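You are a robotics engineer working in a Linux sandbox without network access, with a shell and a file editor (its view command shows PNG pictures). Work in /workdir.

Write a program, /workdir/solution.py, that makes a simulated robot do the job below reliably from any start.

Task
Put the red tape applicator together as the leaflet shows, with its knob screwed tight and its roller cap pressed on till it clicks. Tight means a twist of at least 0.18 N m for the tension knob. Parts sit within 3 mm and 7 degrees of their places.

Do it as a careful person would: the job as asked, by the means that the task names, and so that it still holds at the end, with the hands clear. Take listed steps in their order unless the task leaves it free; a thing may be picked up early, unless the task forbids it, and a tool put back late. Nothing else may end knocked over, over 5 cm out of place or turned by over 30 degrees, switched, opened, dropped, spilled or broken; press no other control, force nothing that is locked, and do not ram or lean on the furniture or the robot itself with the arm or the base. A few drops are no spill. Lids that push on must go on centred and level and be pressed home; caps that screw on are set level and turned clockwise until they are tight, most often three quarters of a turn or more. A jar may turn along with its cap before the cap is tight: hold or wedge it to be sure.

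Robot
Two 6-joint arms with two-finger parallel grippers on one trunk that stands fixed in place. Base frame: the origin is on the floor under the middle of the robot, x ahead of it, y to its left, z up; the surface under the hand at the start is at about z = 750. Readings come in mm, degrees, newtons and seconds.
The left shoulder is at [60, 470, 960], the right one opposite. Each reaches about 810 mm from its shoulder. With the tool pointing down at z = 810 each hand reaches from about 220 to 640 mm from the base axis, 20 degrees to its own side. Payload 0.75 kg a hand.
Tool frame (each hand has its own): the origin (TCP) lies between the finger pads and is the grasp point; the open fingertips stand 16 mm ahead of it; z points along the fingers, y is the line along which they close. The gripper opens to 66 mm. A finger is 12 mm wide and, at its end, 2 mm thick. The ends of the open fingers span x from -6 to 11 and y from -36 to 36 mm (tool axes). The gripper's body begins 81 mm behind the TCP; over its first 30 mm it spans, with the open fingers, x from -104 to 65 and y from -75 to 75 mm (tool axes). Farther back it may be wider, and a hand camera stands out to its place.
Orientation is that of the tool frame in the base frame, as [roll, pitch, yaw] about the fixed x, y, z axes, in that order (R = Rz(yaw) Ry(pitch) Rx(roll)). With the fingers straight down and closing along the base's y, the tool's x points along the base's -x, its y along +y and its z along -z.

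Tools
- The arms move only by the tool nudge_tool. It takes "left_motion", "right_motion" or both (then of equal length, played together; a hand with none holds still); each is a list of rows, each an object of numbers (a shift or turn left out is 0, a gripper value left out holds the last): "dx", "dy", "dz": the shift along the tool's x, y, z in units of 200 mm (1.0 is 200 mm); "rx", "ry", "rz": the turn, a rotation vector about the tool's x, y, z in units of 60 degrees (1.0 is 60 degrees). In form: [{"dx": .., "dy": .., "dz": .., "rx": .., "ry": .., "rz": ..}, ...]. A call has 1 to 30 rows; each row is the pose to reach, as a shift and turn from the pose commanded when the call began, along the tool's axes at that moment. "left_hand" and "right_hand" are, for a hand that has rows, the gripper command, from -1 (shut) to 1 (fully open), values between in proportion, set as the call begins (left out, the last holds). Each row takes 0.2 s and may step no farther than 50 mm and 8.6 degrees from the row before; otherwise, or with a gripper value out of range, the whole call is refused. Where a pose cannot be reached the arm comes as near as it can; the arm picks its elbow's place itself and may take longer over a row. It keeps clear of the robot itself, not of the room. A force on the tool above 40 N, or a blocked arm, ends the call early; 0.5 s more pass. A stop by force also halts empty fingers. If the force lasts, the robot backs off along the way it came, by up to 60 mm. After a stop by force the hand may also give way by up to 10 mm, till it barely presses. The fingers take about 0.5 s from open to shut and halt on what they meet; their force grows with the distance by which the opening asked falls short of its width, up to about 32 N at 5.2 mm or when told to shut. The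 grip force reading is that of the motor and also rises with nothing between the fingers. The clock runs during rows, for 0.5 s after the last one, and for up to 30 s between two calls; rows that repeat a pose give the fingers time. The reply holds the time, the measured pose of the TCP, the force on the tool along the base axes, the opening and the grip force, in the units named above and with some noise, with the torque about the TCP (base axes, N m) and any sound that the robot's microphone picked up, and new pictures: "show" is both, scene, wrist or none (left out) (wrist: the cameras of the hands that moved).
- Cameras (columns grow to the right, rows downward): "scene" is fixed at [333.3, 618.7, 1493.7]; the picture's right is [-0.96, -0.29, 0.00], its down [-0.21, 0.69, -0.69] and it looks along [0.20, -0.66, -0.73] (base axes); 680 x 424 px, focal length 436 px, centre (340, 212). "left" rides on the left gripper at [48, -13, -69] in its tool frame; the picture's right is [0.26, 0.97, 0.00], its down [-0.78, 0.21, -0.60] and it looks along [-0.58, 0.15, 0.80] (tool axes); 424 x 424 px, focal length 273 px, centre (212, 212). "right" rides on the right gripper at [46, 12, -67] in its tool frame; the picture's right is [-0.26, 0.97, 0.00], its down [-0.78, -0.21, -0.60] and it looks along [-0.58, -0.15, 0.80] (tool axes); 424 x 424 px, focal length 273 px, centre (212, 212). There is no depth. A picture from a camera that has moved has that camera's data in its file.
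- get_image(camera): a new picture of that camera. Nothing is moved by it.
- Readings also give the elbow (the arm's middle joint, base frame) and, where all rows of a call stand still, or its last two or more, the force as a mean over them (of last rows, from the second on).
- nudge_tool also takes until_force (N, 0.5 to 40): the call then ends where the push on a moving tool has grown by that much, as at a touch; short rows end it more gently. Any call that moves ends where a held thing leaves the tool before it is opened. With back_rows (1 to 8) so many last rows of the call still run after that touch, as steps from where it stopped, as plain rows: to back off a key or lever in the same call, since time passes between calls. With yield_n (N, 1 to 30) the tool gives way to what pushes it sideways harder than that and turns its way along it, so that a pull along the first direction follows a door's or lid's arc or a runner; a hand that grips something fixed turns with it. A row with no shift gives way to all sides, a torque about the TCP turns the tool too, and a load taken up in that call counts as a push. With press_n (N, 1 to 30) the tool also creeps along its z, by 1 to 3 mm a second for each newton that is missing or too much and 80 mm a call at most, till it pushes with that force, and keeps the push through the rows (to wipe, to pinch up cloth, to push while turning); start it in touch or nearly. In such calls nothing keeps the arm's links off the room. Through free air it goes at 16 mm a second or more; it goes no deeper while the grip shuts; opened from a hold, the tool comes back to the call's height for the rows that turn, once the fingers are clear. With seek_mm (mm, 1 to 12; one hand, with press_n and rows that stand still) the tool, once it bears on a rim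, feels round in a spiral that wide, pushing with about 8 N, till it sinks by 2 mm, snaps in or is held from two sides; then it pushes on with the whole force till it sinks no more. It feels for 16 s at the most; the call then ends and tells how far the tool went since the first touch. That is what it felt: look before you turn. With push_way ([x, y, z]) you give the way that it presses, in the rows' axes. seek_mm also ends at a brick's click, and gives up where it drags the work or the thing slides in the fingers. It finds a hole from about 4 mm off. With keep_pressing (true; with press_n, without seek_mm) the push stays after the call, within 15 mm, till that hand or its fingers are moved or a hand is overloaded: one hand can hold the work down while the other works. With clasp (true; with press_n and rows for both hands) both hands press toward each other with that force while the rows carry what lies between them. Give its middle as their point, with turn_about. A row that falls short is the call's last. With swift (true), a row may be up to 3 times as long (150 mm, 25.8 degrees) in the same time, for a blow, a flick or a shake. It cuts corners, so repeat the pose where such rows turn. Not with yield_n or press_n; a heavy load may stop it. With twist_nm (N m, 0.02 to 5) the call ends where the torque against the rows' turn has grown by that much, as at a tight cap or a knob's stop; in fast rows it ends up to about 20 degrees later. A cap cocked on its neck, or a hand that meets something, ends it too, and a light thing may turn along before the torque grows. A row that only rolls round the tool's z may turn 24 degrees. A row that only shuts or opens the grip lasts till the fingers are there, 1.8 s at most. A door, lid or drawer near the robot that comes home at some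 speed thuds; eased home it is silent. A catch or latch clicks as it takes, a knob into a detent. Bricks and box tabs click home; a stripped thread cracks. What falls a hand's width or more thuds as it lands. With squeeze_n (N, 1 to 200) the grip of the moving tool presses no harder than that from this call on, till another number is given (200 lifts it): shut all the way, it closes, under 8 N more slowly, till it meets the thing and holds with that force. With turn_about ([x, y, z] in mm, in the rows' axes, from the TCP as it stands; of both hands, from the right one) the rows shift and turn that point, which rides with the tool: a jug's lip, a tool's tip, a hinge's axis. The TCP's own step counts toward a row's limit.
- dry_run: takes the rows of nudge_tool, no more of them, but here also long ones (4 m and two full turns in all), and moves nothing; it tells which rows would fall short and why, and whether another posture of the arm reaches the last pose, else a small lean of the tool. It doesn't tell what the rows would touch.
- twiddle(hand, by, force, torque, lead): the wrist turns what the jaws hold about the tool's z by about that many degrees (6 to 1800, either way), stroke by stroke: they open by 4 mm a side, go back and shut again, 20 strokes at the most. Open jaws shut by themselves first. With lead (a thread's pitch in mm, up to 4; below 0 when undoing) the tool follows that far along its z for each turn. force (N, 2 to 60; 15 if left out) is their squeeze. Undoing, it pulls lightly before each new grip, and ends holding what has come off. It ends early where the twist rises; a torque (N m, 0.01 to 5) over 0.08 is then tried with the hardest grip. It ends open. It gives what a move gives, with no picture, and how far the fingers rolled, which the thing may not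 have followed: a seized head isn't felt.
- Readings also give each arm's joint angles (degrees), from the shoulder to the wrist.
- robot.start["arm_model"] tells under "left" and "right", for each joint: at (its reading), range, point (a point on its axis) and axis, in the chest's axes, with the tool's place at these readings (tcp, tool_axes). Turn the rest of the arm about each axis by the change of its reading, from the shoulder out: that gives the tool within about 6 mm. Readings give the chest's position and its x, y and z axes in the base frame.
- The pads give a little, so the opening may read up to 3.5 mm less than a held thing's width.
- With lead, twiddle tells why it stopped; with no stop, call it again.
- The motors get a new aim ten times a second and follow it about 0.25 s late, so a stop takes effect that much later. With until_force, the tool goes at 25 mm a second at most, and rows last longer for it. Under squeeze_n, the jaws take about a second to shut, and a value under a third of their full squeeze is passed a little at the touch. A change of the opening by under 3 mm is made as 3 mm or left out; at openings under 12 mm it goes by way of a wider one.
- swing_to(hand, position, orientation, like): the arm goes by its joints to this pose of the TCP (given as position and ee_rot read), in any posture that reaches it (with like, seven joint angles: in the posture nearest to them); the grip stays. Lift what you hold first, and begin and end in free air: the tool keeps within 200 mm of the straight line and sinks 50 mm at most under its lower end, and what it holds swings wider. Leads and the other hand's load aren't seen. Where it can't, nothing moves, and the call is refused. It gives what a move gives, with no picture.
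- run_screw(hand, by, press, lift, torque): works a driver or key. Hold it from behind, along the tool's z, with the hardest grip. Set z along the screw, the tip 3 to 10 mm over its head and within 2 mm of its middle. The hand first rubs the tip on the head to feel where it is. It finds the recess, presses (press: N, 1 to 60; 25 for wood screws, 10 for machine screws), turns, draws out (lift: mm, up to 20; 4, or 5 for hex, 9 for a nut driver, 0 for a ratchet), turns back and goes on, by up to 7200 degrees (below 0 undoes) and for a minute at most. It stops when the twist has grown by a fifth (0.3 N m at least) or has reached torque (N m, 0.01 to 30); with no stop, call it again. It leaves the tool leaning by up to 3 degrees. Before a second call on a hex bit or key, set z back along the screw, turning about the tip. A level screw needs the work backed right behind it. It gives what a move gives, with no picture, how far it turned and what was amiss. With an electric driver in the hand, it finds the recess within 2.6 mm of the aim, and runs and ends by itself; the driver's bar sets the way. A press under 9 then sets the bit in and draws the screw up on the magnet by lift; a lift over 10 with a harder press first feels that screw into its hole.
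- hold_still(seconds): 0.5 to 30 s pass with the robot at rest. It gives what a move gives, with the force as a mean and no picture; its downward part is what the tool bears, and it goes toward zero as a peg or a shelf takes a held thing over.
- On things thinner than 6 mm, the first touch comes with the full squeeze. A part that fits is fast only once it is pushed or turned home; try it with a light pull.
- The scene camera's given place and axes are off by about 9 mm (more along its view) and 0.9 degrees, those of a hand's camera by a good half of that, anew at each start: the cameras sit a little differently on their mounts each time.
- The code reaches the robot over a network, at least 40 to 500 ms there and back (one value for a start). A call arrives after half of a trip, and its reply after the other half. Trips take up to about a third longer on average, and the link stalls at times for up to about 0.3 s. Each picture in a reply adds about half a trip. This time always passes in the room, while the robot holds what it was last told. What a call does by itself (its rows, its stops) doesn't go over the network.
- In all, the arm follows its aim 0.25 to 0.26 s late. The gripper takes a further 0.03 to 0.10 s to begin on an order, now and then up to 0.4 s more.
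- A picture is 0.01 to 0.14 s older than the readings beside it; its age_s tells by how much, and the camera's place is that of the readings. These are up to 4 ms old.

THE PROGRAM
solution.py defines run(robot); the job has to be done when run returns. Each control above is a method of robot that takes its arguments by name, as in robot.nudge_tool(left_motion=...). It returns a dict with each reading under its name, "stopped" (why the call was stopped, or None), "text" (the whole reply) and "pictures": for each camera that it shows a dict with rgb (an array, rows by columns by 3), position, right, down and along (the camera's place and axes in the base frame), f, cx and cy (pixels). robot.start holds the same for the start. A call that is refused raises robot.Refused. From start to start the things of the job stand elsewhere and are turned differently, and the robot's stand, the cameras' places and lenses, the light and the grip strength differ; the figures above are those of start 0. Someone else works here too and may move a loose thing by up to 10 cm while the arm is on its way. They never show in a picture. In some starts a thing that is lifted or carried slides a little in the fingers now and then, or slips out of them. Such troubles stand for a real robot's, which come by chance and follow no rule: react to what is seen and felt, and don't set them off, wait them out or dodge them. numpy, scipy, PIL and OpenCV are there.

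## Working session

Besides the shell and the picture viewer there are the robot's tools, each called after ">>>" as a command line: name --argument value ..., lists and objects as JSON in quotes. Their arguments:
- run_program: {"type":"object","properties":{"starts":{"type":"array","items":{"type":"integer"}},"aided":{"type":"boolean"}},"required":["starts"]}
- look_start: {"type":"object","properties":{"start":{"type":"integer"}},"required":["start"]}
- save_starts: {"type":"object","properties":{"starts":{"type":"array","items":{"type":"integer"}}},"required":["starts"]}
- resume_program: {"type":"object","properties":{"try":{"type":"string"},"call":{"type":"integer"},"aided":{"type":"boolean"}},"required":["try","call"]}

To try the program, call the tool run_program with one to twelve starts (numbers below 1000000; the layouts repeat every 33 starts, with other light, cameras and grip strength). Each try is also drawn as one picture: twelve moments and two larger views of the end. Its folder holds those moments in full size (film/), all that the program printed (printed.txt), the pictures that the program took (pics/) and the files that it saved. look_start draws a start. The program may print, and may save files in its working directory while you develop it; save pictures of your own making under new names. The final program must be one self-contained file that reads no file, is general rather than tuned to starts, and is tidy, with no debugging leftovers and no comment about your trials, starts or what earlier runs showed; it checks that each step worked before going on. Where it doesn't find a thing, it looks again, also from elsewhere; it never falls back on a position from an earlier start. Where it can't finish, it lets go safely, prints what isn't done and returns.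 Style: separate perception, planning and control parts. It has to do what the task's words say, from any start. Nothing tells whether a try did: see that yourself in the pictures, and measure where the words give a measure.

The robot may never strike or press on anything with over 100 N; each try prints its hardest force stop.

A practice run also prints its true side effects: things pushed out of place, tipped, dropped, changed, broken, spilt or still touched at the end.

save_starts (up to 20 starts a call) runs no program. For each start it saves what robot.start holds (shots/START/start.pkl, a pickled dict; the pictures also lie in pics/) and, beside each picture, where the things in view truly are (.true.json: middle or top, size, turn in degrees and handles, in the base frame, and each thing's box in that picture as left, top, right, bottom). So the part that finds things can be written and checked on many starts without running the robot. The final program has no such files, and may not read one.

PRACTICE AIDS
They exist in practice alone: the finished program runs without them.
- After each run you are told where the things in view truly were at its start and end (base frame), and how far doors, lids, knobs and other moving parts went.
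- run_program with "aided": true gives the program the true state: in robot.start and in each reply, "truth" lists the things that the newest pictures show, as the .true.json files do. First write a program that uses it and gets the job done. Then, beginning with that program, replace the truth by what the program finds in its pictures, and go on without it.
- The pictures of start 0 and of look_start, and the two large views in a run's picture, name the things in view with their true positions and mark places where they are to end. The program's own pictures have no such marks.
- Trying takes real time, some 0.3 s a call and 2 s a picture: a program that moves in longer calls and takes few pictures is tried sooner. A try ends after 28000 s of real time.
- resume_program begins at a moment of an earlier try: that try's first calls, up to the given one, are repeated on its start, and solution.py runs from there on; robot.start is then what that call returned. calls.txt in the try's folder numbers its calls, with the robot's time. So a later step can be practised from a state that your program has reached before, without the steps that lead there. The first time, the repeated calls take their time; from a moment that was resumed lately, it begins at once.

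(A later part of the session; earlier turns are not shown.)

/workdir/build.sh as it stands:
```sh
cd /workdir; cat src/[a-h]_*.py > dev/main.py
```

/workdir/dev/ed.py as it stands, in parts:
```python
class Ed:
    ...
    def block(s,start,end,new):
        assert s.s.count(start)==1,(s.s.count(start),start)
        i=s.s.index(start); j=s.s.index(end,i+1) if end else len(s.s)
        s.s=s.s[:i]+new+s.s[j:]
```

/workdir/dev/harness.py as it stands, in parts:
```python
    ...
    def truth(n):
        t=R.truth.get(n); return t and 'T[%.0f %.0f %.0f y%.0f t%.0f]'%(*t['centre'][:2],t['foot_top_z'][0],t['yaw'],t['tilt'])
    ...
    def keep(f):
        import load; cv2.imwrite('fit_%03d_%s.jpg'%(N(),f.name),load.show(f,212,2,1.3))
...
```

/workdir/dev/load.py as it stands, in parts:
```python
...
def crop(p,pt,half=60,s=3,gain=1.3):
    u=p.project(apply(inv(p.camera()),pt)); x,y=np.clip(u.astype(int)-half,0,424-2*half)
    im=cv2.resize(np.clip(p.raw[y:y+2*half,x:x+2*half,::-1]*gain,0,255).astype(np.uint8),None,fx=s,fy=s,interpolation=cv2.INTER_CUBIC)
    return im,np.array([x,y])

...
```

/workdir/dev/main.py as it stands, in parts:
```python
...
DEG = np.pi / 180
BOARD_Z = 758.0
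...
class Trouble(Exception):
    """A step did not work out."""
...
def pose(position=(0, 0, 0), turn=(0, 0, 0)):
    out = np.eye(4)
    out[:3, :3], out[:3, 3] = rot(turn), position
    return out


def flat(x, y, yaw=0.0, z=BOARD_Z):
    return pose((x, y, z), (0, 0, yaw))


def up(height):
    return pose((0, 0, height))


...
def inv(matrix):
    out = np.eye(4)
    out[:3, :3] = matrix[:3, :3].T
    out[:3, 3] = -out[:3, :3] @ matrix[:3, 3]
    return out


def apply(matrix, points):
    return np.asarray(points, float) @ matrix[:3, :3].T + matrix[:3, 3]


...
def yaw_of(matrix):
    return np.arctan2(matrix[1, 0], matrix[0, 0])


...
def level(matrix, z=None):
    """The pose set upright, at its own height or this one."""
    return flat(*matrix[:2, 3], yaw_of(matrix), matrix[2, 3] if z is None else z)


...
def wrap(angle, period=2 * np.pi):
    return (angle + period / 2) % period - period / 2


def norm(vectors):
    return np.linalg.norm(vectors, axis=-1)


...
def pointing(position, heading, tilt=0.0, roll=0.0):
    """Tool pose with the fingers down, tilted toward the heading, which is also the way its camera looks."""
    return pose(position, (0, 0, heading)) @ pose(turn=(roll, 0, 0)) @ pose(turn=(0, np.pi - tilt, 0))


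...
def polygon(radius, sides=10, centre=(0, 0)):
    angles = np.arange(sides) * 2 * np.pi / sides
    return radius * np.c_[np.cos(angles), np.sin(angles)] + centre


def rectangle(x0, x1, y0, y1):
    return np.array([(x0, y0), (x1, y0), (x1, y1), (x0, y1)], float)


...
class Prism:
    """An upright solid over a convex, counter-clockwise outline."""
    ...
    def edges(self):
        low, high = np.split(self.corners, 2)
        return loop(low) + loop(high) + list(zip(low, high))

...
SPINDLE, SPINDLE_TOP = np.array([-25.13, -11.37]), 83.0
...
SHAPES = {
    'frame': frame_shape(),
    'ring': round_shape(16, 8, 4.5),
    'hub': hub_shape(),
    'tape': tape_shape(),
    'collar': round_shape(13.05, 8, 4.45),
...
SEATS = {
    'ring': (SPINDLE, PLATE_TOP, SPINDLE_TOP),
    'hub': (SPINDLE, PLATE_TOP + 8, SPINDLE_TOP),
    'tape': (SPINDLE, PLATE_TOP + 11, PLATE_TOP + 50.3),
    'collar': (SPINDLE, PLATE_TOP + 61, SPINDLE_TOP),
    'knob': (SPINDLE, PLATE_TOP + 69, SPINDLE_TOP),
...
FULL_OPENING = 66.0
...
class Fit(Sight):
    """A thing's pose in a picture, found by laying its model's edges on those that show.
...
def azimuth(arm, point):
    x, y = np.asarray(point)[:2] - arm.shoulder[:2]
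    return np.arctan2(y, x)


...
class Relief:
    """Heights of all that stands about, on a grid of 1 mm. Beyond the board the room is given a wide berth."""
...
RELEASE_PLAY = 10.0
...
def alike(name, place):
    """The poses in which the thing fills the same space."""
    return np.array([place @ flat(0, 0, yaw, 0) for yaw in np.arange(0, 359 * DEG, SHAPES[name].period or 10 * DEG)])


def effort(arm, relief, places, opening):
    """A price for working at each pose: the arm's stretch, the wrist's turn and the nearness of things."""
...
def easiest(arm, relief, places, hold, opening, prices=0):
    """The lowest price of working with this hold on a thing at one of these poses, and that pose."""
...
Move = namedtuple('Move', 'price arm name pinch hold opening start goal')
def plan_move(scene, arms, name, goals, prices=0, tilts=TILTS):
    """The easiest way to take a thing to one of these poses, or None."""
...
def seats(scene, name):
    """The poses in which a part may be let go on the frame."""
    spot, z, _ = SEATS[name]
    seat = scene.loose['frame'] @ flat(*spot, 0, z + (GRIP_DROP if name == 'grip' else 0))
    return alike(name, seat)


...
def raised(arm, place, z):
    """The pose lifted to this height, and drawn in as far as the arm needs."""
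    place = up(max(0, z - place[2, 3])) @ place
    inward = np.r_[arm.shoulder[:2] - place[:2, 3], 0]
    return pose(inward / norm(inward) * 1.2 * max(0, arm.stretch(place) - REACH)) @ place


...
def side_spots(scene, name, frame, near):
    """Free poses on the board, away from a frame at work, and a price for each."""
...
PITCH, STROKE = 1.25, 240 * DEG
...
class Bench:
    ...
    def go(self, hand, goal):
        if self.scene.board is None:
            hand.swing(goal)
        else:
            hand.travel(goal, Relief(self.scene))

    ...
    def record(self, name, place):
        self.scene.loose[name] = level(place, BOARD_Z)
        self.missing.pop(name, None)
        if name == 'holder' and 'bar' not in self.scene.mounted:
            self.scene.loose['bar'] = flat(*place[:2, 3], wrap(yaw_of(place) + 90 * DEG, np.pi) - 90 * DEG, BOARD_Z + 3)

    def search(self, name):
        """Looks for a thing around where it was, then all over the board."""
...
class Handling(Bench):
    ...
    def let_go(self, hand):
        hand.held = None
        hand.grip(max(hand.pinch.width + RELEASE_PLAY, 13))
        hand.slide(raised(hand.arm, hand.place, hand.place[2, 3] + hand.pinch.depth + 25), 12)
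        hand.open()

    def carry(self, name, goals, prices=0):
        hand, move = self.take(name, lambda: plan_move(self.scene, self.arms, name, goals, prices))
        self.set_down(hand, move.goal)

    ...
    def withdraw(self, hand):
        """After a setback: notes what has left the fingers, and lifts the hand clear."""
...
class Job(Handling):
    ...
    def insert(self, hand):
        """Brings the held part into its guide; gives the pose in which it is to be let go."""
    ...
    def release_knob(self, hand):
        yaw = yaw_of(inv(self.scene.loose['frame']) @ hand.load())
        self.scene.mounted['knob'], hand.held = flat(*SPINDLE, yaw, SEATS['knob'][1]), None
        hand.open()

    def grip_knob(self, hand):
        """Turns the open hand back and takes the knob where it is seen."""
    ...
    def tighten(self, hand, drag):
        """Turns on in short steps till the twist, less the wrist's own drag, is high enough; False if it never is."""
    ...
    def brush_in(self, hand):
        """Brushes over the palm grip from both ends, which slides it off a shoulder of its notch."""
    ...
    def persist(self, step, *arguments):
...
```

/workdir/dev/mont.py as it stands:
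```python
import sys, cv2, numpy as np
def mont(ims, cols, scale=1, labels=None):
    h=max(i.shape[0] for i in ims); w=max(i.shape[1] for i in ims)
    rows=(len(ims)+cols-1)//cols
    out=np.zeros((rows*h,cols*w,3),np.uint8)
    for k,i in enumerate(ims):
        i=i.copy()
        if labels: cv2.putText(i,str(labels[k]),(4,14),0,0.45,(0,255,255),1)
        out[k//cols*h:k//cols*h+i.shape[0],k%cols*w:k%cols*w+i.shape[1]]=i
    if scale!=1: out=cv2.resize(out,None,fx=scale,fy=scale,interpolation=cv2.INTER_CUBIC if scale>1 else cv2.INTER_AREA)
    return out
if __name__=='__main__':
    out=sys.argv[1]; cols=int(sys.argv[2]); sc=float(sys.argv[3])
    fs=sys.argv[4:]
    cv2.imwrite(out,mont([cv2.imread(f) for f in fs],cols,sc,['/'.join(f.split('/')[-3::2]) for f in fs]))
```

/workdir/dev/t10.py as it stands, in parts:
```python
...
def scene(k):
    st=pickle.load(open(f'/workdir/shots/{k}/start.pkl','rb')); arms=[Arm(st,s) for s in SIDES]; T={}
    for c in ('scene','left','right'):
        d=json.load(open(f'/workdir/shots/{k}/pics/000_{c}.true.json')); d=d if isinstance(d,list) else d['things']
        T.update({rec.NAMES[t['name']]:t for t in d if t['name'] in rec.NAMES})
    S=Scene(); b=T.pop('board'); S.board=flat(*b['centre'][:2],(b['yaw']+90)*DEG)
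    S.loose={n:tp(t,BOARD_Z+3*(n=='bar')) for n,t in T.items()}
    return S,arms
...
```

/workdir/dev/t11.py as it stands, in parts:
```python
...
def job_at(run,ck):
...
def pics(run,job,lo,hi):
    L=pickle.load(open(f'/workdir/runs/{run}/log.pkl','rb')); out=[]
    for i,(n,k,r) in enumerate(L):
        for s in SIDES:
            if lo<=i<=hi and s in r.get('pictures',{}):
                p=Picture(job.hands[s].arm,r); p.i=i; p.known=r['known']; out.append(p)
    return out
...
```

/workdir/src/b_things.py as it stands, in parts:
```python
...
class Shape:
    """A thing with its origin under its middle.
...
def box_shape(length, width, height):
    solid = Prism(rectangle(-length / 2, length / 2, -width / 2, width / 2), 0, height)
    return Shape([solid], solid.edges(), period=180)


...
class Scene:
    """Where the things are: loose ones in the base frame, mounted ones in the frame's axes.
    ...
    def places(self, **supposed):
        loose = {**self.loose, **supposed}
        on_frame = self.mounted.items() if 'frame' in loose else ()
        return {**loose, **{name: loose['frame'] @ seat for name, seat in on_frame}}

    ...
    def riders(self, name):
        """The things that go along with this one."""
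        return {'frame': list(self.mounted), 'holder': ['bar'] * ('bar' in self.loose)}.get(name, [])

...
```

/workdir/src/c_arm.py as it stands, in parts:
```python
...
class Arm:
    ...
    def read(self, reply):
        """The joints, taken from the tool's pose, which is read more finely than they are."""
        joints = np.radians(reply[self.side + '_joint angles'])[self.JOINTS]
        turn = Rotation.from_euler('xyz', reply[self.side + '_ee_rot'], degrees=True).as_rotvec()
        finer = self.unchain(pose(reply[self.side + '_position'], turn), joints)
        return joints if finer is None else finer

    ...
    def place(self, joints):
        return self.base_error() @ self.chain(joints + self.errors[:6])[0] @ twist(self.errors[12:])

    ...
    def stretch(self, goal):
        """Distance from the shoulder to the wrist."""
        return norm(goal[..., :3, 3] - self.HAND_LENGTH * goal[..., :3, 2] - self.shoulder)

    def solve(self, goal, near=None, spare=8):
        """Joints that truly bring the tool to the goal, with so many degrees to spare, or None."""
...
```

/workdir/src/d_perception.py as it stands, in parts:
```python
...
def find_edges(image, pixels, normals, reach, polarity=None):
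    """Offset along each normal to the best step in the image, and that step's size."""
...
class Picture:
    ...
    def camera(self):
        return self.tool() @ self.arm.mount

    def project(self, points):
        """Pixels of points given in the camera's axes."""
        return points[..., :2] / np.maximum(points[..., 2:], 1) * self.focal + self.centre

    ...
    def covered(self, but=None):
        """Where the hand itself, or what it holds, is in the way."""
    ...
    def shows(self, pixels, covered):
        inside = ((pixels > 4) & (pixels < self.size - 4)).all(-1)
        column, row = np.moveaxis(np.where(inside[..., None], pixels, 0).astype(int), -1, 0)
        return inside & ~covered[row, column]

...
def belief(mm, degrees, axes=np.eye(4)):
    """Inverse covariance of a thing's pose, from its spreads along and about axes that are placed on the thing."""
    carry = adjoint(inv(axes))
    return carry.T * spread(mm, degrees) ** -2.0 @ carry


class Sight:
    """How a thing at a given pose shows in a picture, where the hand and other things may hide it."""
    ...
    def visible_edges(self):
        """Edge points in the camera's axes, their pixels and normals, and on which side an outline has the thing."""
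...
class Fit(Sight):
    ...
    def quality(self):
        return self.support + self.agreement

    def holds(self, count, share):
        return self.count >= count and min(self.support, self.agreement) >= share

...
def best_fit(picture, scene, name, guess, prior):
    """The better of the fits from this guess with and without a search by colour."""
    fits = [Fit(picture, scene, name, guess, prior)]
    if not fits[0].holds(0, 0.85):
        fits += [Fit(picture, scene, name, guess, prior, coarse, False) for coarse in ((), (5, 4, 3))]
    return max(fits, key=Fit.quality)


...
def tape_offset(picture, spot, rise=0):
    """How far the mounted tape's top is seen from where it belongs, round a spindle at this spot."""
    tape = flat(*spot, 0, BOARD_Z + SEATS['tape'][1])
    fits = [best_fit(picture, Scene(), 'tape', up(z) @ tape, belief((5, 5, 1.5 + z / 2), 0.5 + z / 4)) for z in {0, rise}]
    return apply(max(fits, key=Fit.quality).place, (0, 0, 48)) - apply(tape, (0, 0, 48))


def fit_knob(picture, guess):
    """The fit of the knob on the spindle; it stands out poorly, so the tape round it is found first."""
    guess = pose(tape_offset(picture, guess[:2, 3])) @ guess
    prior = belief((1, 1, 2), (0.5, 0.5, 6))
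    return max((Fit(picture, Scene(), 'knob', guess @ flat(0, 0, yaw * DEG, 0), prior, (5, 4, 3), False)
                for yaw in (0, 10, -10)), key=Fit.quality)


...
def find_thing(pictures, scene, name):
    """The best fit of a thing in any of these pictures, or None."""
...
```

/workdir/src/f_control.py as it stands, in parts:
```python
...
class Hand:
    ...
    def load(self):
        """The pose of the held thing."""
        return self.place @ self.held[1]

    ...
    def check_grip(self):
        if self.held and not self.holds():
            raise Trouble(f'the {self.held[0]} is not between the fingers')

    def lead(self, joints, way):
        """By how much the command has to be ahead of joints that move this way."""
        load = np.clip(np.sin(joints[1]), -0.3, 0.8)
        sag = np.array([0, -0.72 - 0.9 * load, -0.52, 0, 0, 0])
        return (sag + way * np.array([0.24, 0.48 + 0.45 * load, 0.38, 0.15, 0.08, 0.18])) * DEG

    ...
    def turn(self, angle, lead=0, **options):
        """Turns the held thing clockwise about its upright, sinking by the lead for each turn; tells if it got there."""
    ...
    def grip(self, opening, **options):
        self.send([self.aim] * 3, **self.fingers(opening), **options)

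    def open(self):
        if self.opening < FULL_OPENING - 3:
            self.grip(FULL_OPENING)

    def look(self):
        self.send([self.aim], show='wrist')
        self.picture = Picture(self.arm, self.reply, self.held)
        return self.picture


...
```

```bash
cd /workdir; ls runs | sed 's/_start.*//' | sort | uniq -c | tail -12 | tr '\n' ' '; python3 - <<'E'
import glob,re
for f in sorted(glob.glob('runs/0[23]*_start*/out.txt')):
    if int(f[5:8])<22: continue
    name=None; ev=[]
    T=open(f).read().splitlines()
    for l in T:
        m=re.search(r' take (\w+)',l)
        if m: name=m.group(1); first=True
        m=re.search(r'in hand \[(.*?)\] \[(.*?)\]',l)
        if m:
            t=list(map(float,m.group(1).split())); d=list(map(float,m.group(2).split()))
            if d[2]>2.2 or abs(t[1])>6: ev.append(f'{name}@{l.split()[0]}:{d[2]:.0f}/{t[1]:.0f}')
        if 'left the tool' in l: ev.append(f'OUT {name}@{l.split()[0]}')
    if ev: print(f[5:-8],' '.join(ev))
E
```

```text
      1 021       1 022       1 023       1 024       1 025       8 026       6 027       1 028      12 029       1 030       1 031       6 032 026_start14 knob@276:4/3
026_start8 tape@231:5/3 tape@235:4/3
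027_start11 ring@114:3/1
027_start15 bar@462:8/2 bar@492:8/2
027_start16 ring@131:3/0 OUT hub@161
029_start25 frame@58:-80/-80
029_start29 knob@297:-0/8
029_start30 hub@140:7/-0 tape@191:10/1
032_start25 frame@56:4/11 frame@60:1/8 OUT knob@385
032_start28 OUT hub@162 grip@597:5/-1
032_start31 grip@516:5/1 OUT grip@518
```

```bash
cd /workdir; cat dev/ed.py; cat > dev/e3.py <<'E'
import sys; sys.path.insert(0,'/workdir/dev')
from ed import Ed
with Ed('f') as r:
    r("""            self.target, self.aim = self.joints, self.joints + self.lead(self.joints, self.way)
        self.check_grip()""","""            self.way = np.zeros(6)
            self.target, self.aim = self.joints, self.joints + self.lead(self.joints, self.way)
        self.check_grip()""")
    r("""            if norm(miss) > (7.5 if attempt else 15):""","""            if max(norm(miss[:2]), -miss[2]) > (7.5 if attempt else 15):""")
with Ed('d') as r:
    r.block("def fit_knob(","GRID = 2.0",'''def fit_knob(picture, guess):
    """The fit of the knob on the spindle, or None; it stands out poorly, so the tape round it is found first."""
    prior = belief((1, 1, 2), (0.5, 0.5, 6))
    for shift in ((0, 0), *polygon(8, 6)):
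        near = pose((*shift, 0) + tape_offset(picture, guess[:2, 3] + shift)) @ guess
        fit = max((Fit(picture, Scene(), 'knob', near @ flat(0, 0, yaw * DEG, 0), prior, (5, 4, 3), False)
                   for yaw in (0, 10, -10)), key=Fit.quality)
        if fit.holds(30, 0.55):
            return fit
    return None


''')
with Ed('g') as r:
    r("""# The twist that the knob is given, and the least that counts when the fingers slip; both leave room for friction.
TWIST_WANTED, TWIST_ENOUGH = 0.38, 0.31
""","""# The twist that the knob needs, and the one that it is given if the fingers do not slip first (N m).
TWIST_NEEDED, TWIST_WANTED = 0.18, 0.38
""")
    r("self.worker, self.knob_turns, self.knob_drags = None, 0, []","self.worker, self.knob_turns, self.knob_drags, self.knob_twists = None, 0, [], []")
    r.block("        for _ in range(16):\n            if hand.held is None:\n                self.grip_knob(hand)","    def release_knob(",'''        seated = bool(self.knob_twists)
        for _ in range(20):
            if hand.held is None:
                self.grip_knob(hand)
            if seated:
                self.knob_twists.append(self.tighten(hand))
                seated = self.knob_twists[-1] > 0.1
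            else:
                seated = not self.run_down(hand)
            self.release_knob(hand)
            if surely_tight(self.knob_twists):
                return self.let_go(hand)
        raise Trouble('the knob does not get tight')

    def run_down(self, hand):
        """Gives the knob one long stroke; tells whether it ran freely."""
        start = hand.joints[5]
        free = hand.turn(np.clip(start + 135 * DEG, 10 * DEG, STROKE), PITCH, twist_nm=0.12)
        log('   turn', self.knob_turns, hand.joints[5] / DEG, hand.torque, (hand.place @ hand.held[1])[:3, 3], hand.opening, hand.reply[hand.side + '_wrist_force'])  #D
        self.knob_turns += (start - hand.joints[5]) / (2 * np.pi)
        if free:
            self.knob_drags.append(hand.torque)
        return free

''')
    r("""        log('   knob', fit.place[:3, 3] - knob[:3, 3], wrap(yaw_of(fit.place) - yaw_of(knob)) / DEG, fit.support, fit.agreement, truth('knob'), truth('frame'))  #D
        if not fit.holds(30, 0.5):
            raise Trouble('the knob is not where it was')
""","""        if fit is None:
            raise Trouble('the knob is not where it was')
        log('   knob', fit.place[:3, 3] - knob[:3, 3], wrap(yaw_of(fit.place) - yaw_of(knob)) / DEG, fit.support, fit.agreement, truth('knob'), truth('frame'))  #D
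""")
    r.block("    def tighten(self, hand, drag):","    def brush_in(",'''    def tighten(self, hand):
        """Turns on in short steps till the twist is high enough or falls off; gives its peak, less the wrist's drag."""
        twists, peak = [0], 0
        for _ in range(25):
            hand.turn(3 * DEG)
            twists.append(hand.torque - np.median(self.knob_drags or [0.2]))
            log('   tight', hand.joints[5] / DEG, twists[-1], (hand.place @ hand.held[1])[:3, 3], hand.opening, hand.reply[hand.side + '_wrist_force'])  #D
            peak = max(peak, np.mean(twists[-2:]))
            if peak > TWIST_WANTED or np.mean(twists[-2:]) < peak - 0.06:
                break
        return peak

''')
    r('''class Bench:''','''def surely_tight(twists):
    """Whether these peaks of the twist pass the needed one by more than friction can feign; repeats need less margin."""
    return any(sum(twist > TWIST_NEEDED + margin for twist in twists) >= count
               for margin, count in ((0.13, 1), (0.06, 2), (0.02, 4)))


class Bench:''')
E
python3 dev/e3.py && sh build.sh && python3 - <<'E'
import pickle
L=pickle.load(open('/workdir/runs/032_start32/log.pkl','rb'))
print(L[400][2]['known']['knob'])
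print(L[400][2]['known']['grip'])
print(L[400][2]['known']['bar'])
E
```

```text
class Ed:
    def __init__(s,name): s.p='/workdir/src/'+[f for f in __import__('os').listdir('/workdir/src') if f.startswith(name)][0]; s.s=open(s.p).read()
    def __enter__(s): return s
    def __exit__(s,t,*a):
        if t is None: open(s.p,'w').write(s.s)
    def __call__(s,a,b,n=1):
        assert s.s.count(a)==n,(s.s.count(a),a)
        s.s=s.s.replace(a,b)
    def block(s,start,end,new):
        assert s.s.count(start)==1,(s.s.count(start),start)
        i=s.s.index(start); j=s.s.index(end,i+1) if end else len(s.s)
        s.s=s.s[:i]+new+s.s[j:]
{'name': 'tension knob', 'centre': [328.0, -10.0, 838.0], 'size': [32.0, 30.0, 16.0], 'yaw': 66.0, 'tilt': 0, 'foot_top_z': [830.0, 846.0]}
{'name': 'palm grip', 'centre': [357.0, -203.0, 779.0], 'size': [70.0, 13.0, 42.0], 'yaw': -137.0, 'tilt': 0, 'foot_top_z': [758.0, 800.0]}
{'name': 'tear bar', 'centre': [491.0, -126.0, 792.0], 'size': [20.0, 3.0, 60.0], 'yaw': -88.0, 'tilt': 3, 'foot_top_z': [762.0, 822.0]}
```

```bash
cd /workdir; cat dev/t11.py; cat dev/load.py | head -40; ls runs/032_start29/ | tr '\n' ' ' | cut -c1-900
```

```text
from load import *
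import main
def job_at(run,ck):
    class U(pickle.Unpickler):
        def persistent_load(s,i): return None
        def find_class(s,m,n):
            if n=='Refused': return Exception
            return super().find_class(m,n)
    job=U(open(f'/workdir/runs/{run}/ck_{ck}.pkl','rb')).load()[0]
    for k,v in vars(Scene()).items(): vars(job.scene).setdefault(k,v)
    return job
def pics(run,job,lo,hi):
    L=pickle.load(open(f'/workdir/runs/{run}/log.pkl','rb')); out=[]
    for i,(n,k,r) in enumerate(L):
        for s in SIDES:
            if lo<=i<=hi and s in r.get('pictures',{}):
                p=Picture(job.hands[s].arm,r); p.i=i; p.known=r['known']; out.append(p)
    return out
if __name__=='__main__':
    job=job_at('018_start3',336); sc=job.scene; sc.loose['frame']=flat(381.6,-4.6,-90*DEG)
    for p in pics('018_start3',job,325,400):
        t=time.time(); f=find_frame(p,sc); g=locate(p,sc,'frame',(381.6,-4.6))
        print(p.i,[x and (x.place[:3,3].round(1),round(yaw_of(x.place)/DEG),x.count,round(x.support,2),round(x.agreement,2)) for x in (f,g)],round(time.time()-t,1))
    t=time.time(); v=clearest_views(p.foreseen(opening=66,held=None),sc,flat(400,0,0,830)@pointing((0,0,0),0.7,0.3),[('frame',(*PIN,PIN_TOP))]); print(len(v),v[0],time.time()-t)
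import os,sys,pickle,time; sys.path.insert(0,'/workdir/dev')
from main import *
from mont import mont
np.set_printoptions(precision=2,suppress=True,linewidth=170)
def load(run):
    L=pickle.load(open(f'/workdir/runs/{run}/log.pkl','rb')); f=f'/workdir/runs/{run}/cal.pkl'
    arms={s:Arm(L[0][2],s) for s in SIDES}
    P=[]
    for i,(n,k,r) in enumerate(L):
        for s in SIDES:
            if s in r.get('pictures',{}):
                p=Picture(arms[s],r); p.tag=r.get('tag',''); p.known=r['known']; p.i=i; P.append(p)
    if not os.path.exists(f):
        c=Calibration(arms.values())
        for a in arms.values(): a.mount=fit_mount(Picture(a,L[0][2]))[0]
        for p in P:
            if p.tag in('survey','cal'):
                ft=find_frame(p)
                if ft: c.add(ft)
        pickle.dump({s:(a.errors,a.mount) for s,a in arms.items()},open(f,'wb'))
    cal=pickle.load(open(f,'rb'))
    for s,a in arms.items(): a.errors,a.mount=cal[s]
    for s,a in arms.items(): a.board_tone=board_tone([p for p in P if p.tag=='survey' and p.arm is a])
    # gauge: truth -> calibrated world, from the frame
    p=[p for p in P if p.tag=='cal'][-1]; ft=find_frame(p); G=np.eye(4)
    if ft: G=flat(*ft.place[:2,3],yaw_of(ft.place))@inv(tp(p.known['frame']))
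    G[:3,:3]=np.eye(3) if ft is None else rot((0,0,0)); 
    if ft: G[:2,3]=ft.place[:2,3]-p.known['frame']['centre'][:2]
    for p in P: p.at={n:G@tp(t,BOARD_Z+(3 if n=='bar' else 0)) for n,t in p.known.items()}
    return P
def tp(t,z=BOARD_Z): return flat(*t['centre'][:2],t['yaw']*DEG,z)
def crop(p,pt,half=60,s=3,gain=1.3):
    u=p.project(apply(inv(p.camera()),pt)); x,y=np.clip(u.astype(int)-half,0,424-2*half)
    im=cv2.resize(np.clip(p.raw[y:y+2*half,x:x+2*half,::-1]*gain,0,255).astype(np.uint8),None,fx=s,fy=s,interpolation=cv2.INTER_CUBIC)
    return im,np.array([x,y])

def show(f,half=110,s=2,gain=1.4):
    im,o=crop(f.picture,apply(f.place,(0,0,f.shape.height/3)),half,s,gain); pts,U,nm,pol=f.visible_edges()
    if len(U):
        off,ok=f.measure(U,nm,pol,1.2)
calls.txt ck_112.pkl ck_130.pkl ck_141.pkl ck_159.pkl ck_169.pkl ck_190.pkl ck_202.pkl ck_218.pkl ck_242.pkl ck_355.pkl ck_367.pkl ck_388.pkl ck_400.pkl ck_419.pkl ck_430.pkl ck_449.pkl ck_45.pkl ck_460.pkl film film.png fit_047_ring.jpg fit_068_frame.jpg fit_104_ring.jpg fit_115_frame.jpg fit_130_frame.jpg fit_130_ring.jpg fit_132_hub.jpg fit_143_frame.jpg fit_159_frame.jpg fit_159_hub.jpg fit_161_tape.jpg fit_169_tape.jpg fit_171_frame.jpg fit_190_frame.jpg fit_190_tape.jpg fit_193_collar.jpg fit_205_frame.jpg fit_218_collar.jpg fit_218_frame.jpg fit_220_knob.jpg fit_236_frame.jpg fit_245_frame.jpg fit_355_frame.jpg fit_355_knob.jpg fit_359_roller.jpg fit_369_frame.jpg fit_372_roller.jpg fit_388_frame.jpg fit_388_roller.jpg fit_390_cap.jpg fit_402_frame.jpg fit_419_cap.jpg fit_419_frame.jpg fit_421_holder.jpg fit_433_frame.jpg fit_449_bar.jpg fit_449_frame.jpg fit_451_grip.jpg fit_462_
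```

```bash
cd /workdir; cat dev/mont.py; cat > dev/t51.py <<'E'
from t11 import *
main.log=lambda *a:None
ims=[]
for run,ck in (('032_start29',449),('032_start21',None),('032_start28',None)):
    import glob
    cks=sorted(int(f.split('_')[-1][:-4]) for f in glob.glob(f'/workdir/runs/{run}/ck_*.pkl'))
    job=job_at(run,cks[-2]); g=job.scene.loose['grip']
    c=[]
    for p in pics(run,job,0,cks[-2]+9):
        q=apply(inv(p.camera())@g,(0,0,20)); u=p.project(q)
        if q[2]>0 and p.shows(u,p.covered()): c.append((norm(q),p))
    c.sort(key=lambda e:e[0])
    for d,p in c[:4]:
        h=int(48*p.focal/d); im,_=crop(p,apply(g,(0,0,20)),min(h,200),1,1.2); ims.append(cv2.resize(im,(330,330),interpolation=cv2.INTER_CUBIC))
cv2.imwrite('/workdir/v/a.jpg',np.vstack([np.hstack(ims[i:i+4]) for i in (0,4,8)]))
E
cd dev && OMP_NUM_THREADS=1 python3 t51.py
```

```text
import sys, cv2, numpy as np
def mont(ims, cols, scale=1, labels=None):
    h=max(i.shape[0] for i in ims); w=max(i.shape[1] for i in ims)
    rows=(len(ims)+cols-1)//cols
    out=np.zeros((rows*h,cols*w,3),np.uint8)
    for k,i in enumerate(ims):
        i=i.copy()
        if labels: cv2.putText(i,str(labels[k]),(4,14),0,0.45,(0,255,255),1)
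        out[k//cols*h:k//cols*h+i.shape[0],k%cols*w:k%cols*w+i.shape[1]]=i
    if scale!=1: out=cv2.resize(out,None,fx=scale,fy=scale,interpolation=cv2.INTER_CUBIC if scale>1 else cv2.INTER_AREA)
    return out
if __name__=='__main__':
    out=sys.argv[1]; cols=int(sys.argv[2]); sc=float(sys.argv[3])
    fs=sys.argv[4:]
    cv2.imwrite(out,mont([cv2.imread(f) for f in fs],cols,sc,['/'.join(f.split('/')[-3::2]) for f in fs]))
```

View /workdir/v/a.jpg

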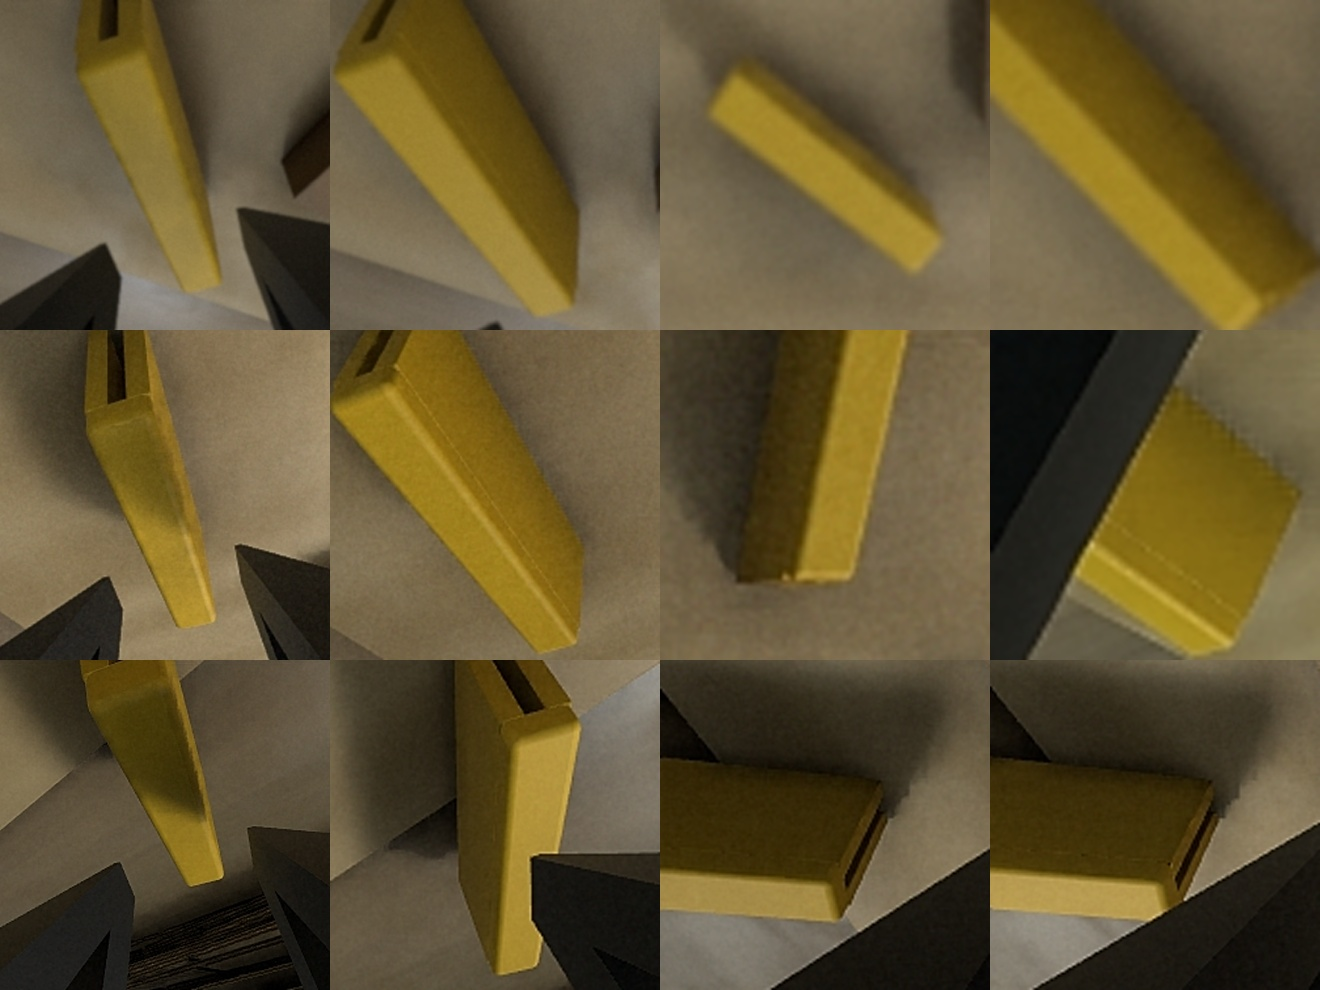

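```bash
cd /workdir; cp -r src dev/src_032; cat > dev/e4.py <<'E'
import sys; sys.path.insert(0,'/workdir/dev')
from ed import Ed
with Ed('a') as r:
    r('''    def hides(self''','''    def moved(self, matrix):
        other = copy(self)
        other.corners, other.normals = apply(matrix, self.corners), self.normals @ matrix[:3, :3].T
        other.offsets = self.offsets + other.normals @ matrix[:3, 3]
        return other

    def hides(self''')
with Ed('b') as r:
    r('''def circle(radius''','''class Fallen(Shape):
    """A part at rest otherwise than upright, taken as a thing of its own whose +x end is to be raised.

    rest: the part's pose in these axes; rises: angles of raising after which it settles a step nearer to upright.
    """

    def __init__(self, upright, turns, period, rises):
        turn = pose(turn=Rotation.from_euler('zxy', turns, degrees=True).as_rotvec())
        corners = apply(turn, upright.corners)
        middle = (corners.min(0) + corners.max(0)) / 2
        self.upright, self.rest, self.rises = upright, pose((*-middle[:2], -corners[:, 2].min())) @ turn, rises
        super().__init__([solid.moved(self.rest) for solid in upright.solids], [], period=period)
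        self.underside = self.corners

    def edges_from(self, eye):
        return apply(self.rest, self.upright.edges_from(apply(inv(self.rest), eye)))


def circle(radius''')
    r('''    'grip': box_shape(69.5, 12.4, 41.4),
}

''','''    'grip': grip_shape(),
}
FALLEN = {
    'ring on its side': Fallen(SHAPES['ring'], (0, 0, 90), 180, (75, 65)),
    'hub on its side': Fallen(SHAPES['hub'], (45, 0, 116.6), 360, (106, 96, 86)),
    'tape on its side': Fallen(SHAPES['tape'], (0, 0, 90), 180, (90, 80, 70)),
    'collar on its side': Fallen(SHAPES['collar'], (0, 0, 90), 180, (75, 65)),
    'knob on its side': Fallen(SHAPES['knob'], (15, 0, 90), 360, (85, 77, 70)),
    'knob on its head': Fallen(SHAPES['knob'], (15, 0, 180), 30, (90, 84, 78)),
    'roller on its side': Fallen(SHAPES['roller'], (0, 0, 90), 180, (90, 85)),
    'cap on its side': Fallen(SHAPES['cap'], (0, 0, 90), 360, (85, 75)),
    'cap on its head': Fallen(SHAPES['cap'], (0, 0, 180), 0, (85, 75)),
    'grip on its side': Fallen(SHAPES['grip'], (0, 90, 0), 360, (90,)),
    'grip on its end': Fallen(SHAPES['grip'], (0, 0, 90), 360, (90, 80, 70)),
}
SHAPES.update(FALLEN)


def part_of(name):
    return name.split()[0]


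def rests_of(name):
    """The names of all ways in which this thing may rest, the upright one first."""
    return [other for other in SHAPES if part_of(other) == part_of(name)]

''')
    r('''def bar_shape():''','''def grip_shape():
    """A channel that is open below."""
    solid = Prism(rectangle(-34.75, 34.75, -6.2, 6.2), 0, 41.4)
    slot = Prism(rectangle(-34.75, 34.75, -2, 2), 0, 33.4)
    return Shape([solid], solid.edges() + slot.edges(), period=180)


def bar_shape():''')
    r('''        return [(name, place) for name, place in self.places(**supposed).items() if name not in (*names, *supposed)]''',
      '''        parts = [part_of(name) for name in (*names, *supposed)]
        return [(name, place) for name, place in self.places(**supposed).items() if part_of(name) not in parts]''')
with Ed('d') as r:
    r('''named thing."""
    if name == 'frame':''','''named thing."""
    name = part_of(name)
    if name == 'frame':''')
    r("heights = [1.5] if name == 'frame' else [1.5, 0.5 * shape.height, 0.8 * shape.height]",
      "heights = [1.5] if name == 'frame' else shape.height * np.array([0.25 if name in FALLEN else 0.03, 0.5, 0.8])")
    r('''class Calibration:''','''def find_anyhow(picture, scene, name):
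    """The best fit of a thing in this picture, whichever way up it rests, or None."""
    fits = [find_thing([picture], scene, rest) for rest in rests_of(name)]
    log('   anyhow', [fit and (fit.name, fit.merit, fit.count, fit.support, fit.agreement) for fit in fits])  #D
    return max(filter(None, fits), key=lambda fit: fit.merit - 0.1 * (fit.name in FALLEN), default=None)


class Calibration:''')
with Ed('e') as r:
    r('''    """A way to hold a thing: at this spot of its top, this deep, across this width, maybe by a part on it."""

    def __init__(self, top, depth, width, spot=(0, 0), heading=0, by=None, price=0):
        self.top, self.depth, self.width, self.spot, self.heading = top, depth, width, spot, heading * DEG
        self.by, self.price = by, price
''','''    """A way to hold a thing: at this spot of its top, this deep, across this width, maybe by a part on it."""

    def __init__(self, top, depth, width, spot=(0, 0), heading=0, by=None, price=0, tilts=UPRIGHT_TILTS):
        self.top, self.depth, self.width, self.spot, self.heading = top, depth, width, spot, heading * DEG
        self.by, self.price, self.tilts = by, price, tilts
''')
    r('''class Pinch:''','''UPRIGHT_TILTS = (0, 7, 14, 21, 28, 33, 37, 41, 45, 49, -14, -28)


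class Pinch:''')
    r('''PINCHES = {
''','''def raising_pinches(name, point, width):
    """Ways to hold a fallen thing at this point of the part, with the hand leaning over the end to be raised."""
    x, y, z = apply(FALLEN[name].rest, point)
    return [Pinch(max(z + 3, 11), 10, width, (x, y), heading, tilts=tilts)
            for heading, tilts in ((180, (28, 35, 41, 45, 49)), (0, (-28, -35, -40)))]


PINCHES = {
''')
    r('''}
TILTS = (0, 7, 14, 21, 28, 33, 37, 41, 45, 49, -14, -28)
''','''    **{name: raising_pinches(name, point, width) for name, point, width in (
        ('ring on its side', (0, 0, 4), 32),
        ('hub on its side', (0, 0, 48), 22),
        ('tape on its side', (0, 44.2, 38), 12.7),
        ('collar on its side', (0, 0, 4), 26),
        ('knob on its side', (0, 0, 11), 30),
        ('knob on its head', (0, 0, 8), 30),
        ('roller on its side', (0, 0, 42), 22),
        ('cap on its side', (0, 0, 8), 15),
        ('cap on its head', (0, 0, 6), 15),
        ('grip on its side', (18, 0, 20.7), 41.4),
        ('grip on its end', (0, 0, 32), 12.4))},
}
''')
    r.block("def plan_move(","def seats(",'''def plan_move(scene, arms, name, goals, prices=0, steepest=90):
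    """The easiest way to take a thing to one of these poses, with the hand tilted by no more than so much, or None."""
    there, best = Relief(scene, name, *scene.riders(name)), None
    here, starts = there if name in FALLEN else Relief(scene), alike(name, scene.loose[name])
    ways = [(max(tilt / 7, -tilt / 4) + 1.5 * (play < 18) + pinch.price, pinch, tilt, play)
            for pinch in PINCHES[name] if pinch.by in (None, *scene.mounted)
            for tilt in pinch.tilts if abs(tilt) <= steepest for play in (18, 11)]
    for (price, pinch, tilt, play), arm in product(sorted(ways, key=lambda way: way[0]), arms):
        if best and best.price <= price:
            break
        hold, opening = pinch.hold(tilt * DEG), min(pinch.width + play, FULL_OPENING)
        taking, start = easiest(arm, here, starts, hold, opening)
        if start is not None:
            putting, goal = easiest(arm, there, goals, hold, pinch.width + RELEASE_PLAY, prices)
            if price + taking + putting < (best.price if best else np.inf):
                best = Move(price + taking + putting, arm, name, pinch, hold, opening, start, goal)
    return best


''')
    r("    side = 1 if SEATS[name][0] is SPINDLE else -1","    side = 1 if SEATS[part_of(name)][0] is SPINDLE else -1")
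    r("    yaws = alike(name, np.eye(4)) if SHAPES[name].period != np.pi else alike('ring', np.eye(4))\n",
      "    yaws = np.array([flat(0, 0, yaw * DEG, 0) for yaw in range(0, 360, 15)])\n")
    r("alike(name, scene.loose[name]), tilts=TILTS[::2]) is not None","alike(name, scene.loose[name])) is not None")
    r('''def making_way(''','''def raised_on(name, spots, prices):
    """Poses on these spots in which a fallen thing may be let go to settle nearer to upright, and a price for each."""
    shape = FALLEN[name]
    turns = [pose(turn=(0, -rise * DEG, 0)) for rise in shape.rises]
    turns = [up(-apply(turn, shape.corners)[:, 2].min()) @ turn for turn in turns]
    return (spots[:, None] @ turns).reshape(-1, 4, 4), (prices[:, None] + 0.7 * np.arange(len(turns))).ravel()


def ease_of_raising(scene, arms, name, spots):
    """A price for taking hold of a fallen thing at each of these poses so as to raise it."""
    pinch, relief = PINCHES[name][0], Relief(scene, name)
    return np.min([effort(arm, relief, spots @ pinch.hold(47 * DEG), pinch.width + 18) for arm in arms], 0)


def making_way(''')
with Ed('g') as r:
    r('''        self.scene.loose[name] = level(place, BOARD_Z)
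        self.missing.pop(name, None)
''','''        for rest in rests_of(name):
            self.scene.loose.pop(rest, None)
            self.missing.pop(rest, None)
        self.scene.loose[name] = level(place, BOARD_Z)
''')
    r("fit = find_thing([hand.look()], self.scene, name)\n","fit = find_anyhow(hand.look(), self.scene, name)\n")
    r("fit and fit.place[:3, 3], truth(name))  #D\n            if fit:\n                self.record(name, fit.place)","fit and (fit.name, fit.place[:3, 3], yaw_of(fit.place) / DEG, keep(fit)), truth(name))  #D\n            if fit:\n                self.record(fit.name, fit.place)")
    r('''            if found is None:
                self.search(seen)
                continue
''','''            if found is None:
                if self.search(seen).name != seen:
                    break
                continue
''')
    r("above = up(move.pinch.depth + 8) @ grasp\n","above = grasp @ up(-30) if name in FALLEN else up(move.pinch.depth + 8) @ grasp\n")
    r('''        self.record(hand.held[0], hand.load())
        log('  set down', (hand.load() - goal)[:3, 3])  #D
''','''        log('  set down', (hand.load() - goal)[:3, 3])  #D
        if hand.held[0] in FALLEN:
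            self.missing[hand.held[0]] = hand.load()
        else:
            self.record(hand.held[0], hand.load())
''')
    r('''    def easiest_for(''','''    def stand_up(self, name):
        """Raises a part that has fallen over, by quarter turns; it is first laid handier if need be."""
        for _ in range(6):
            for lost in list(self.missing):
                self.search(lost)
            rest = next(rest for rest in rests_of(name) if rest in self.scene.loose)
            if rest == name:
                return
            spots, prices = side_spots(self.scene, rest, self.scene.loose['frame'], self.scene.loose[rest][:2, 3])
            goals = raised_on(rest, spots, prices)
            if plan_move(self.scene, self.arms, rest, *goals) is None:
                goals = spots, prices + ease_of_raising(self.scene, self.arms, rest, spots)
            if plan_move(self.scene, self.arms, rest, *goals) is None:
                self.carry(*making_way(self.scene, self.arms, rest))
            else:
                self.carry(rest, *goals)
        raise Trouble(f'the {name} does not stand up')

    def easiest_for(''')
    r('''            arms, tilts = (self.arms[:1], [0]) if name == 'knob' else (self.arms, TILTS)
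            return plan_move(self.scene, arms, name, seats(self.scene, name), 0, tilts)
''','''            arms, steepest = (self.arms[:1], 0) if name == 'knob' else (self.arms, 90)
            return plan_move(self.scene, arms, name, seats(self.scene, name), 0, steepest)
        self.stand_up(name)
''')
E
python3 dev/e4.py && sh build.sh && cat dev/exp.py | head -30; cat dev/t8.py
```

```text
def experiment(job,main,limit):
    from main import DEG
    main.TIGHTENING_TORQUE=limit; main.ATTEMPTS=1
    h=job.hands['left']; h.pinch=main.PINCHES['knob'][0]; h.hold=h.pinch.hold(0)
    old=main.Job.tighten
    def tighten(s,hand,drag):
        ok=old(s,hand,drag); main.log('drag',drag)
        for way in (-1,1):
            for k in range(8):
                hand.follow([hand.target-way*main.np.r_[0,0,0,0,0,1.5*DEG]]*1)
                main.log('hyst',way,hand.aim[5]/DEG,hand.joints[5]/DEG,hand.torque)
        return ok
    main.Job.tighten=tighten
    job.persist(job.mount,'knob')
def probe(job,main):
    import re, itertools
    from main import np,DEG,pointing,untwist,inv,spread,apply,HAND_OUTLINE,flat
    h=job.hands['right']; back=inv(h.arm.chain(h.aim)[0])
    row=lambda P: dict(zip(('dx','dy','dz','rx','ry','rz'),map(float,untwist(back@P)/spread(200,60))))
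    for (tilt,head,roll),y,z in itertools.product(((0,0,0),(35,0,0),(35,0,90),(35,30,0),(0,90,0)),(0,-100,-200,-300),(780,880)):
        P=[pointing((x,y,z),head*DEG,tilt*DEG)@flat(0,0,roll*DEG,0) for x in (400,100)]
        try: t=h.robot.dry_run(right_motion=[row(p) for p in P])['text']
        except Exception as e: t=str(e)
        m=re.findall(r'row (\d): ([^;]*); short by ([\d.]+) mm and ([\d.]+)',t)
        if m and m[-1][0]=='2':
            Q=main.pose((float(m[-1][2]),0,0))@P[1]; pts=apply(Q,HAND_OUTLINE); k=np.hypot(*pts[:,:2].T).argmin()
            main.log(tilt,head,roll,y,z,m[-1][1][-22:],m[-1][3],'x',Q[0,3],'minx',pts[:,0].min(),'r',np.hypot(*pts[k,:2]),pts[k])
        else: main.log(tilt,head,roll,y,z,t[:150].replace('\n',' '))
def land(job,main):
    from main import np,DEG,pointing,pose,up,eased,apply,azimuth,TIP
# planner on the true layouts
from load import *
import json, rec, main
last=[None]; main.log=lambda *a: last.__setitem__(0,a)
for k in (map(int,sys.argv[1:]) if len(sys.argv)>1 else range(33)):
    st=pickle.load(open(f'/workdir/shots/{k}/start.pkl','rb')); arms=[Arm(st,s) for s in SIDES]; T={}
    for c in ('scene','left','right'):
        d=json.load(open(f'/workdir/shots/{k}/pics/000_{c}.true.json')); d=d if isinstance(d,list) else d['things']
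        T.update({rec.NAMES[t['name']]:t for t in d if t['name'] in rec.NAMES})
    S=Scene(); b=T.pop('board'); S.board=flat(*b['centre'][:2],(b['yaw']+90)*DEG)
    S.loose={n:tp(t,BOARD_Z+3*(n=='bar')) for n,t in T.items()}
    if 'holder' not in S.loose: S.loose['holder']=S.board@flat(60,-235,-90*DEG,0)
    t0=time.time(); o=[]
    say=lambda n,m: o.append('%s:%s'%(n[:2],'NONE' if m is None else '%s%d/%.0f'%(m.arm.side[0],round(lean_of(m.hold)/DEG),m.price)))
    def aside(n,W):
        m=plan_move(S,arms,n,*side_spots(S,n,W,S.loose[n][:2,3])); say(n.upper(),m)
        if m: S.loose[n]=m.goal
    W,names=work_place(S,arms)
    for n in names: aside(n,W)
    for _ in range(2):
        if plan_move(S,arms,'frame',W[None]) is None:
            m=plan_move(S,arms,'frame',*frame_stops(S,W)); say('FR',m)
            if m: S.loose['frame']=m.goal
    say('fr',plan_move(S,arms,'frame',W[None])); S.loose['frame']=W
    for n in SEATS:
        if n in S.loose:
            pl=lambda: plan_move(S,arms,n,seats(S,n),0,(0,) if n=='knob' else TILTS)
            if pl() is None: aside(n,W)
            m=pl()
            if m is None or m.price>(6 if n=='grip' else 3): say(n,m)
            S.loose.pop(n)
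        S.mounted[n]=flat(*SEATS[n][0],0,SEATS[n][1])
        if n=='knob':
            last[0]=None; brace_pose(S,arms[1]); o.append('B:'+('NONE' if last[0] is None else '%.0f/%.0f'%last[0][1:3]))
    print(k,W[:2,3].astype(int),round(yaw_of(W)/DEG),'%.0f'%strain_at_work(arms,W),'in%.0f'%S.within_board(apply(W,SHAPES['frame'].underside)).min(),' '.join(o))
```

```bash
cd /workdir; sed -i "s/0,(0,) if n=='knob' else TILTS/0,0 if n=='knob' else 90/" dev/t8.py; cat > dev/t52.py <<'E'
from t11 import *
import glob
main.log=lambda *a:None
C=[]
for run in ('032_start29','032_start21','032_start28','032_start32','032_start25','032_start31'):
    cks=sorted(int(f.split('_')[-1][:-4]) for f in glob.glob(f'/workdir/runs/{run}/ck_*.pkl'))
    ck=[k for k in cks if 'grip' in job_at(run,k).scene.loose and 'bar' in job_at(run,k).scene.mounted][0]
    job=job_at(run,ck); g=job.scene.loose['grip']
    for p in pics(run,job,ck+1,ck+8):
        if p.opening>20: C.append((p,g))
new=SHAPES['grip']; SHAPES['grip']=box_shape(69.5,12.4,41.4); F=[best_fit(p,Scene(),'grip',g,belief(4,(0.4,0.4,5))) for p,g in C]
print([round(f.quality(),2) for f in F])
for hw,top in product((1.4,1.7,2,2.3),(32,33.4,34.5)):
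    slot=Prism(rectangle(-34.75,34.75,-hw,hw),0,top); SHAPES['grip']=Shape(new.solids,slot.edges()); o=[]
    for f in F:
        s=Sight(f.picture,Scene(),'grip',f.place); pts,U,nm,pol=s.visible_edges()
        if len(U)>5:
            off,step=find_edges(f.colour,U,nm,2); o+=list(np.abs(off)*norm(pts)/273)
    print(hw,top,len(o),np.mean(o).round(3))
SHAPES['grip']=new; G=[best_fit(p,Scene(),'grip',g,belief(4,(0.4,0.4,5))) for p,g in C]
print([round(f.quality(),2) for f in G]); print([norm((f.place-g.place)[:3,3]).round(1) for f,g in zip(F,G)])
E
cd dev; OMP_NUM_THREADS=1 python3 t52.py; OMP_NUM_THREADS=1 python3 t8.py 0 7 14 21 25 31
```

```text
[np.float64(1.81), np.float64(1.75), np.float64(1.82), np.float64(1.5), np.float64(1.51), np.float64(1.59), np.float64(1.52), np.float64(1.5), np.float64(1.79), np.float64(1.56), np.float64(1.58), np.float64(1.53)]
1.4 32 268 0.433
1.4 33.4 282 0.438
1.4 34.5 297 0.408
1.7 32 275 0.281
1.7 33.4 286 0.281
1.7 34.5 302 0.25
2 32 287 0.34
2 33.4 300 0.348
2 34.5 314 0.319
2.3 32 293 0.518
2.3 33.4 308 0.525
2.3 34.5 320 0.497
[np.float64(1.79), np.float64(1.7), np.float64(1.83), np.float64(1.47), np.float64(1.63), np.float64(1.59), np.float64(1.51), np.float64(1.46), np.float64(1.72), np.float64(1.5), np.float64(1.57), np.float64(1.42)]
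[np.float64(0.1), np.float64(0.7), np.float64(0.2), np.float64(0.0), np.float64(0.7), np.float64(0.0), np.float64(0.1), np.float64(0.2), np.float64(0.1), np.float64(0.6), np.float64(0.1), np.float64(0.1)]
0 [390  10] -90 -16 in-1 RI:l0/0 CO:l7/3 FR:r37/10 fr:l14/7 hu:l14/3 B:5/36
7 [370 -10] -90 -16 in73 KN:l0/1 fr:r14/7 B:4/36
14 [390  10] -105 -19 in7 RI:l0/2 fr:l28/4 B:9/29 ca:r37/10 ba:r14/4
21 [390  20] -120 -10 in14 KN:l0/0 FR:l45/11 fr:l0/1 ri:l14/3 B:8/35
25 [320 -40] -90 -15 in29 fr:l0/0 B:5/36 gr:r33/7
31 [340  60] -120 -10 in14 KN:l0/1 fr:l0/3 B:7/29
```

```bash
cd /workdir; sed -i 's/slot = Prism(rectangle(-34.75, 34.75, -2, 2), 0, 33.4)/slot = Prism(rectangle(-34.75, 34.75, -1.75, 1.75), 0, 34.5)/' src/b_things.py; sh build.sh; cat >> dev/exp.py <<'E'
def drop(job,main,tilt,height,roll=0,yaw=0):
    """lets the held part fall over on a free spot, then goes on with that part only"""
    from main import np,DEG,pose,up,inv,apply,SHAPES,Relief,side_spots,flat,azimuth,pointing,BOARD_Z,Trouble
    h=next(h for h in job.hands.values() if h.held); name,held=h.held
    spots,pr=side_spots(job.scene,'tape' ,job.scene.loose['frame'],h.place[:2,3])
    for s in spots[::24]:
        tool=pointing((0,0,0),azimuth(h.arm,s[:3,3])+yaw*DEG,tilt*DEG,roll*DEG); c=apply(tool@held,SHAPES[name].corners)
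        tool[:3,3]=s[:3,3]-(*c.mean(0)[:2],c[:,2].min()-height)
        if h.arm.solve(tool) is not None and h.arm.stretch(tool)<590: break
    job.go(h,tool); main.log('DROP',name,tool[:3,3])
    try: h.grip(h.opening+30)
    except Trouble: pass
    job.withdraw(h); job.persist(job.mount,name)
E
echo "032_start29 141 drop 72 25" > resume.txt
```

```text
(no output)
```

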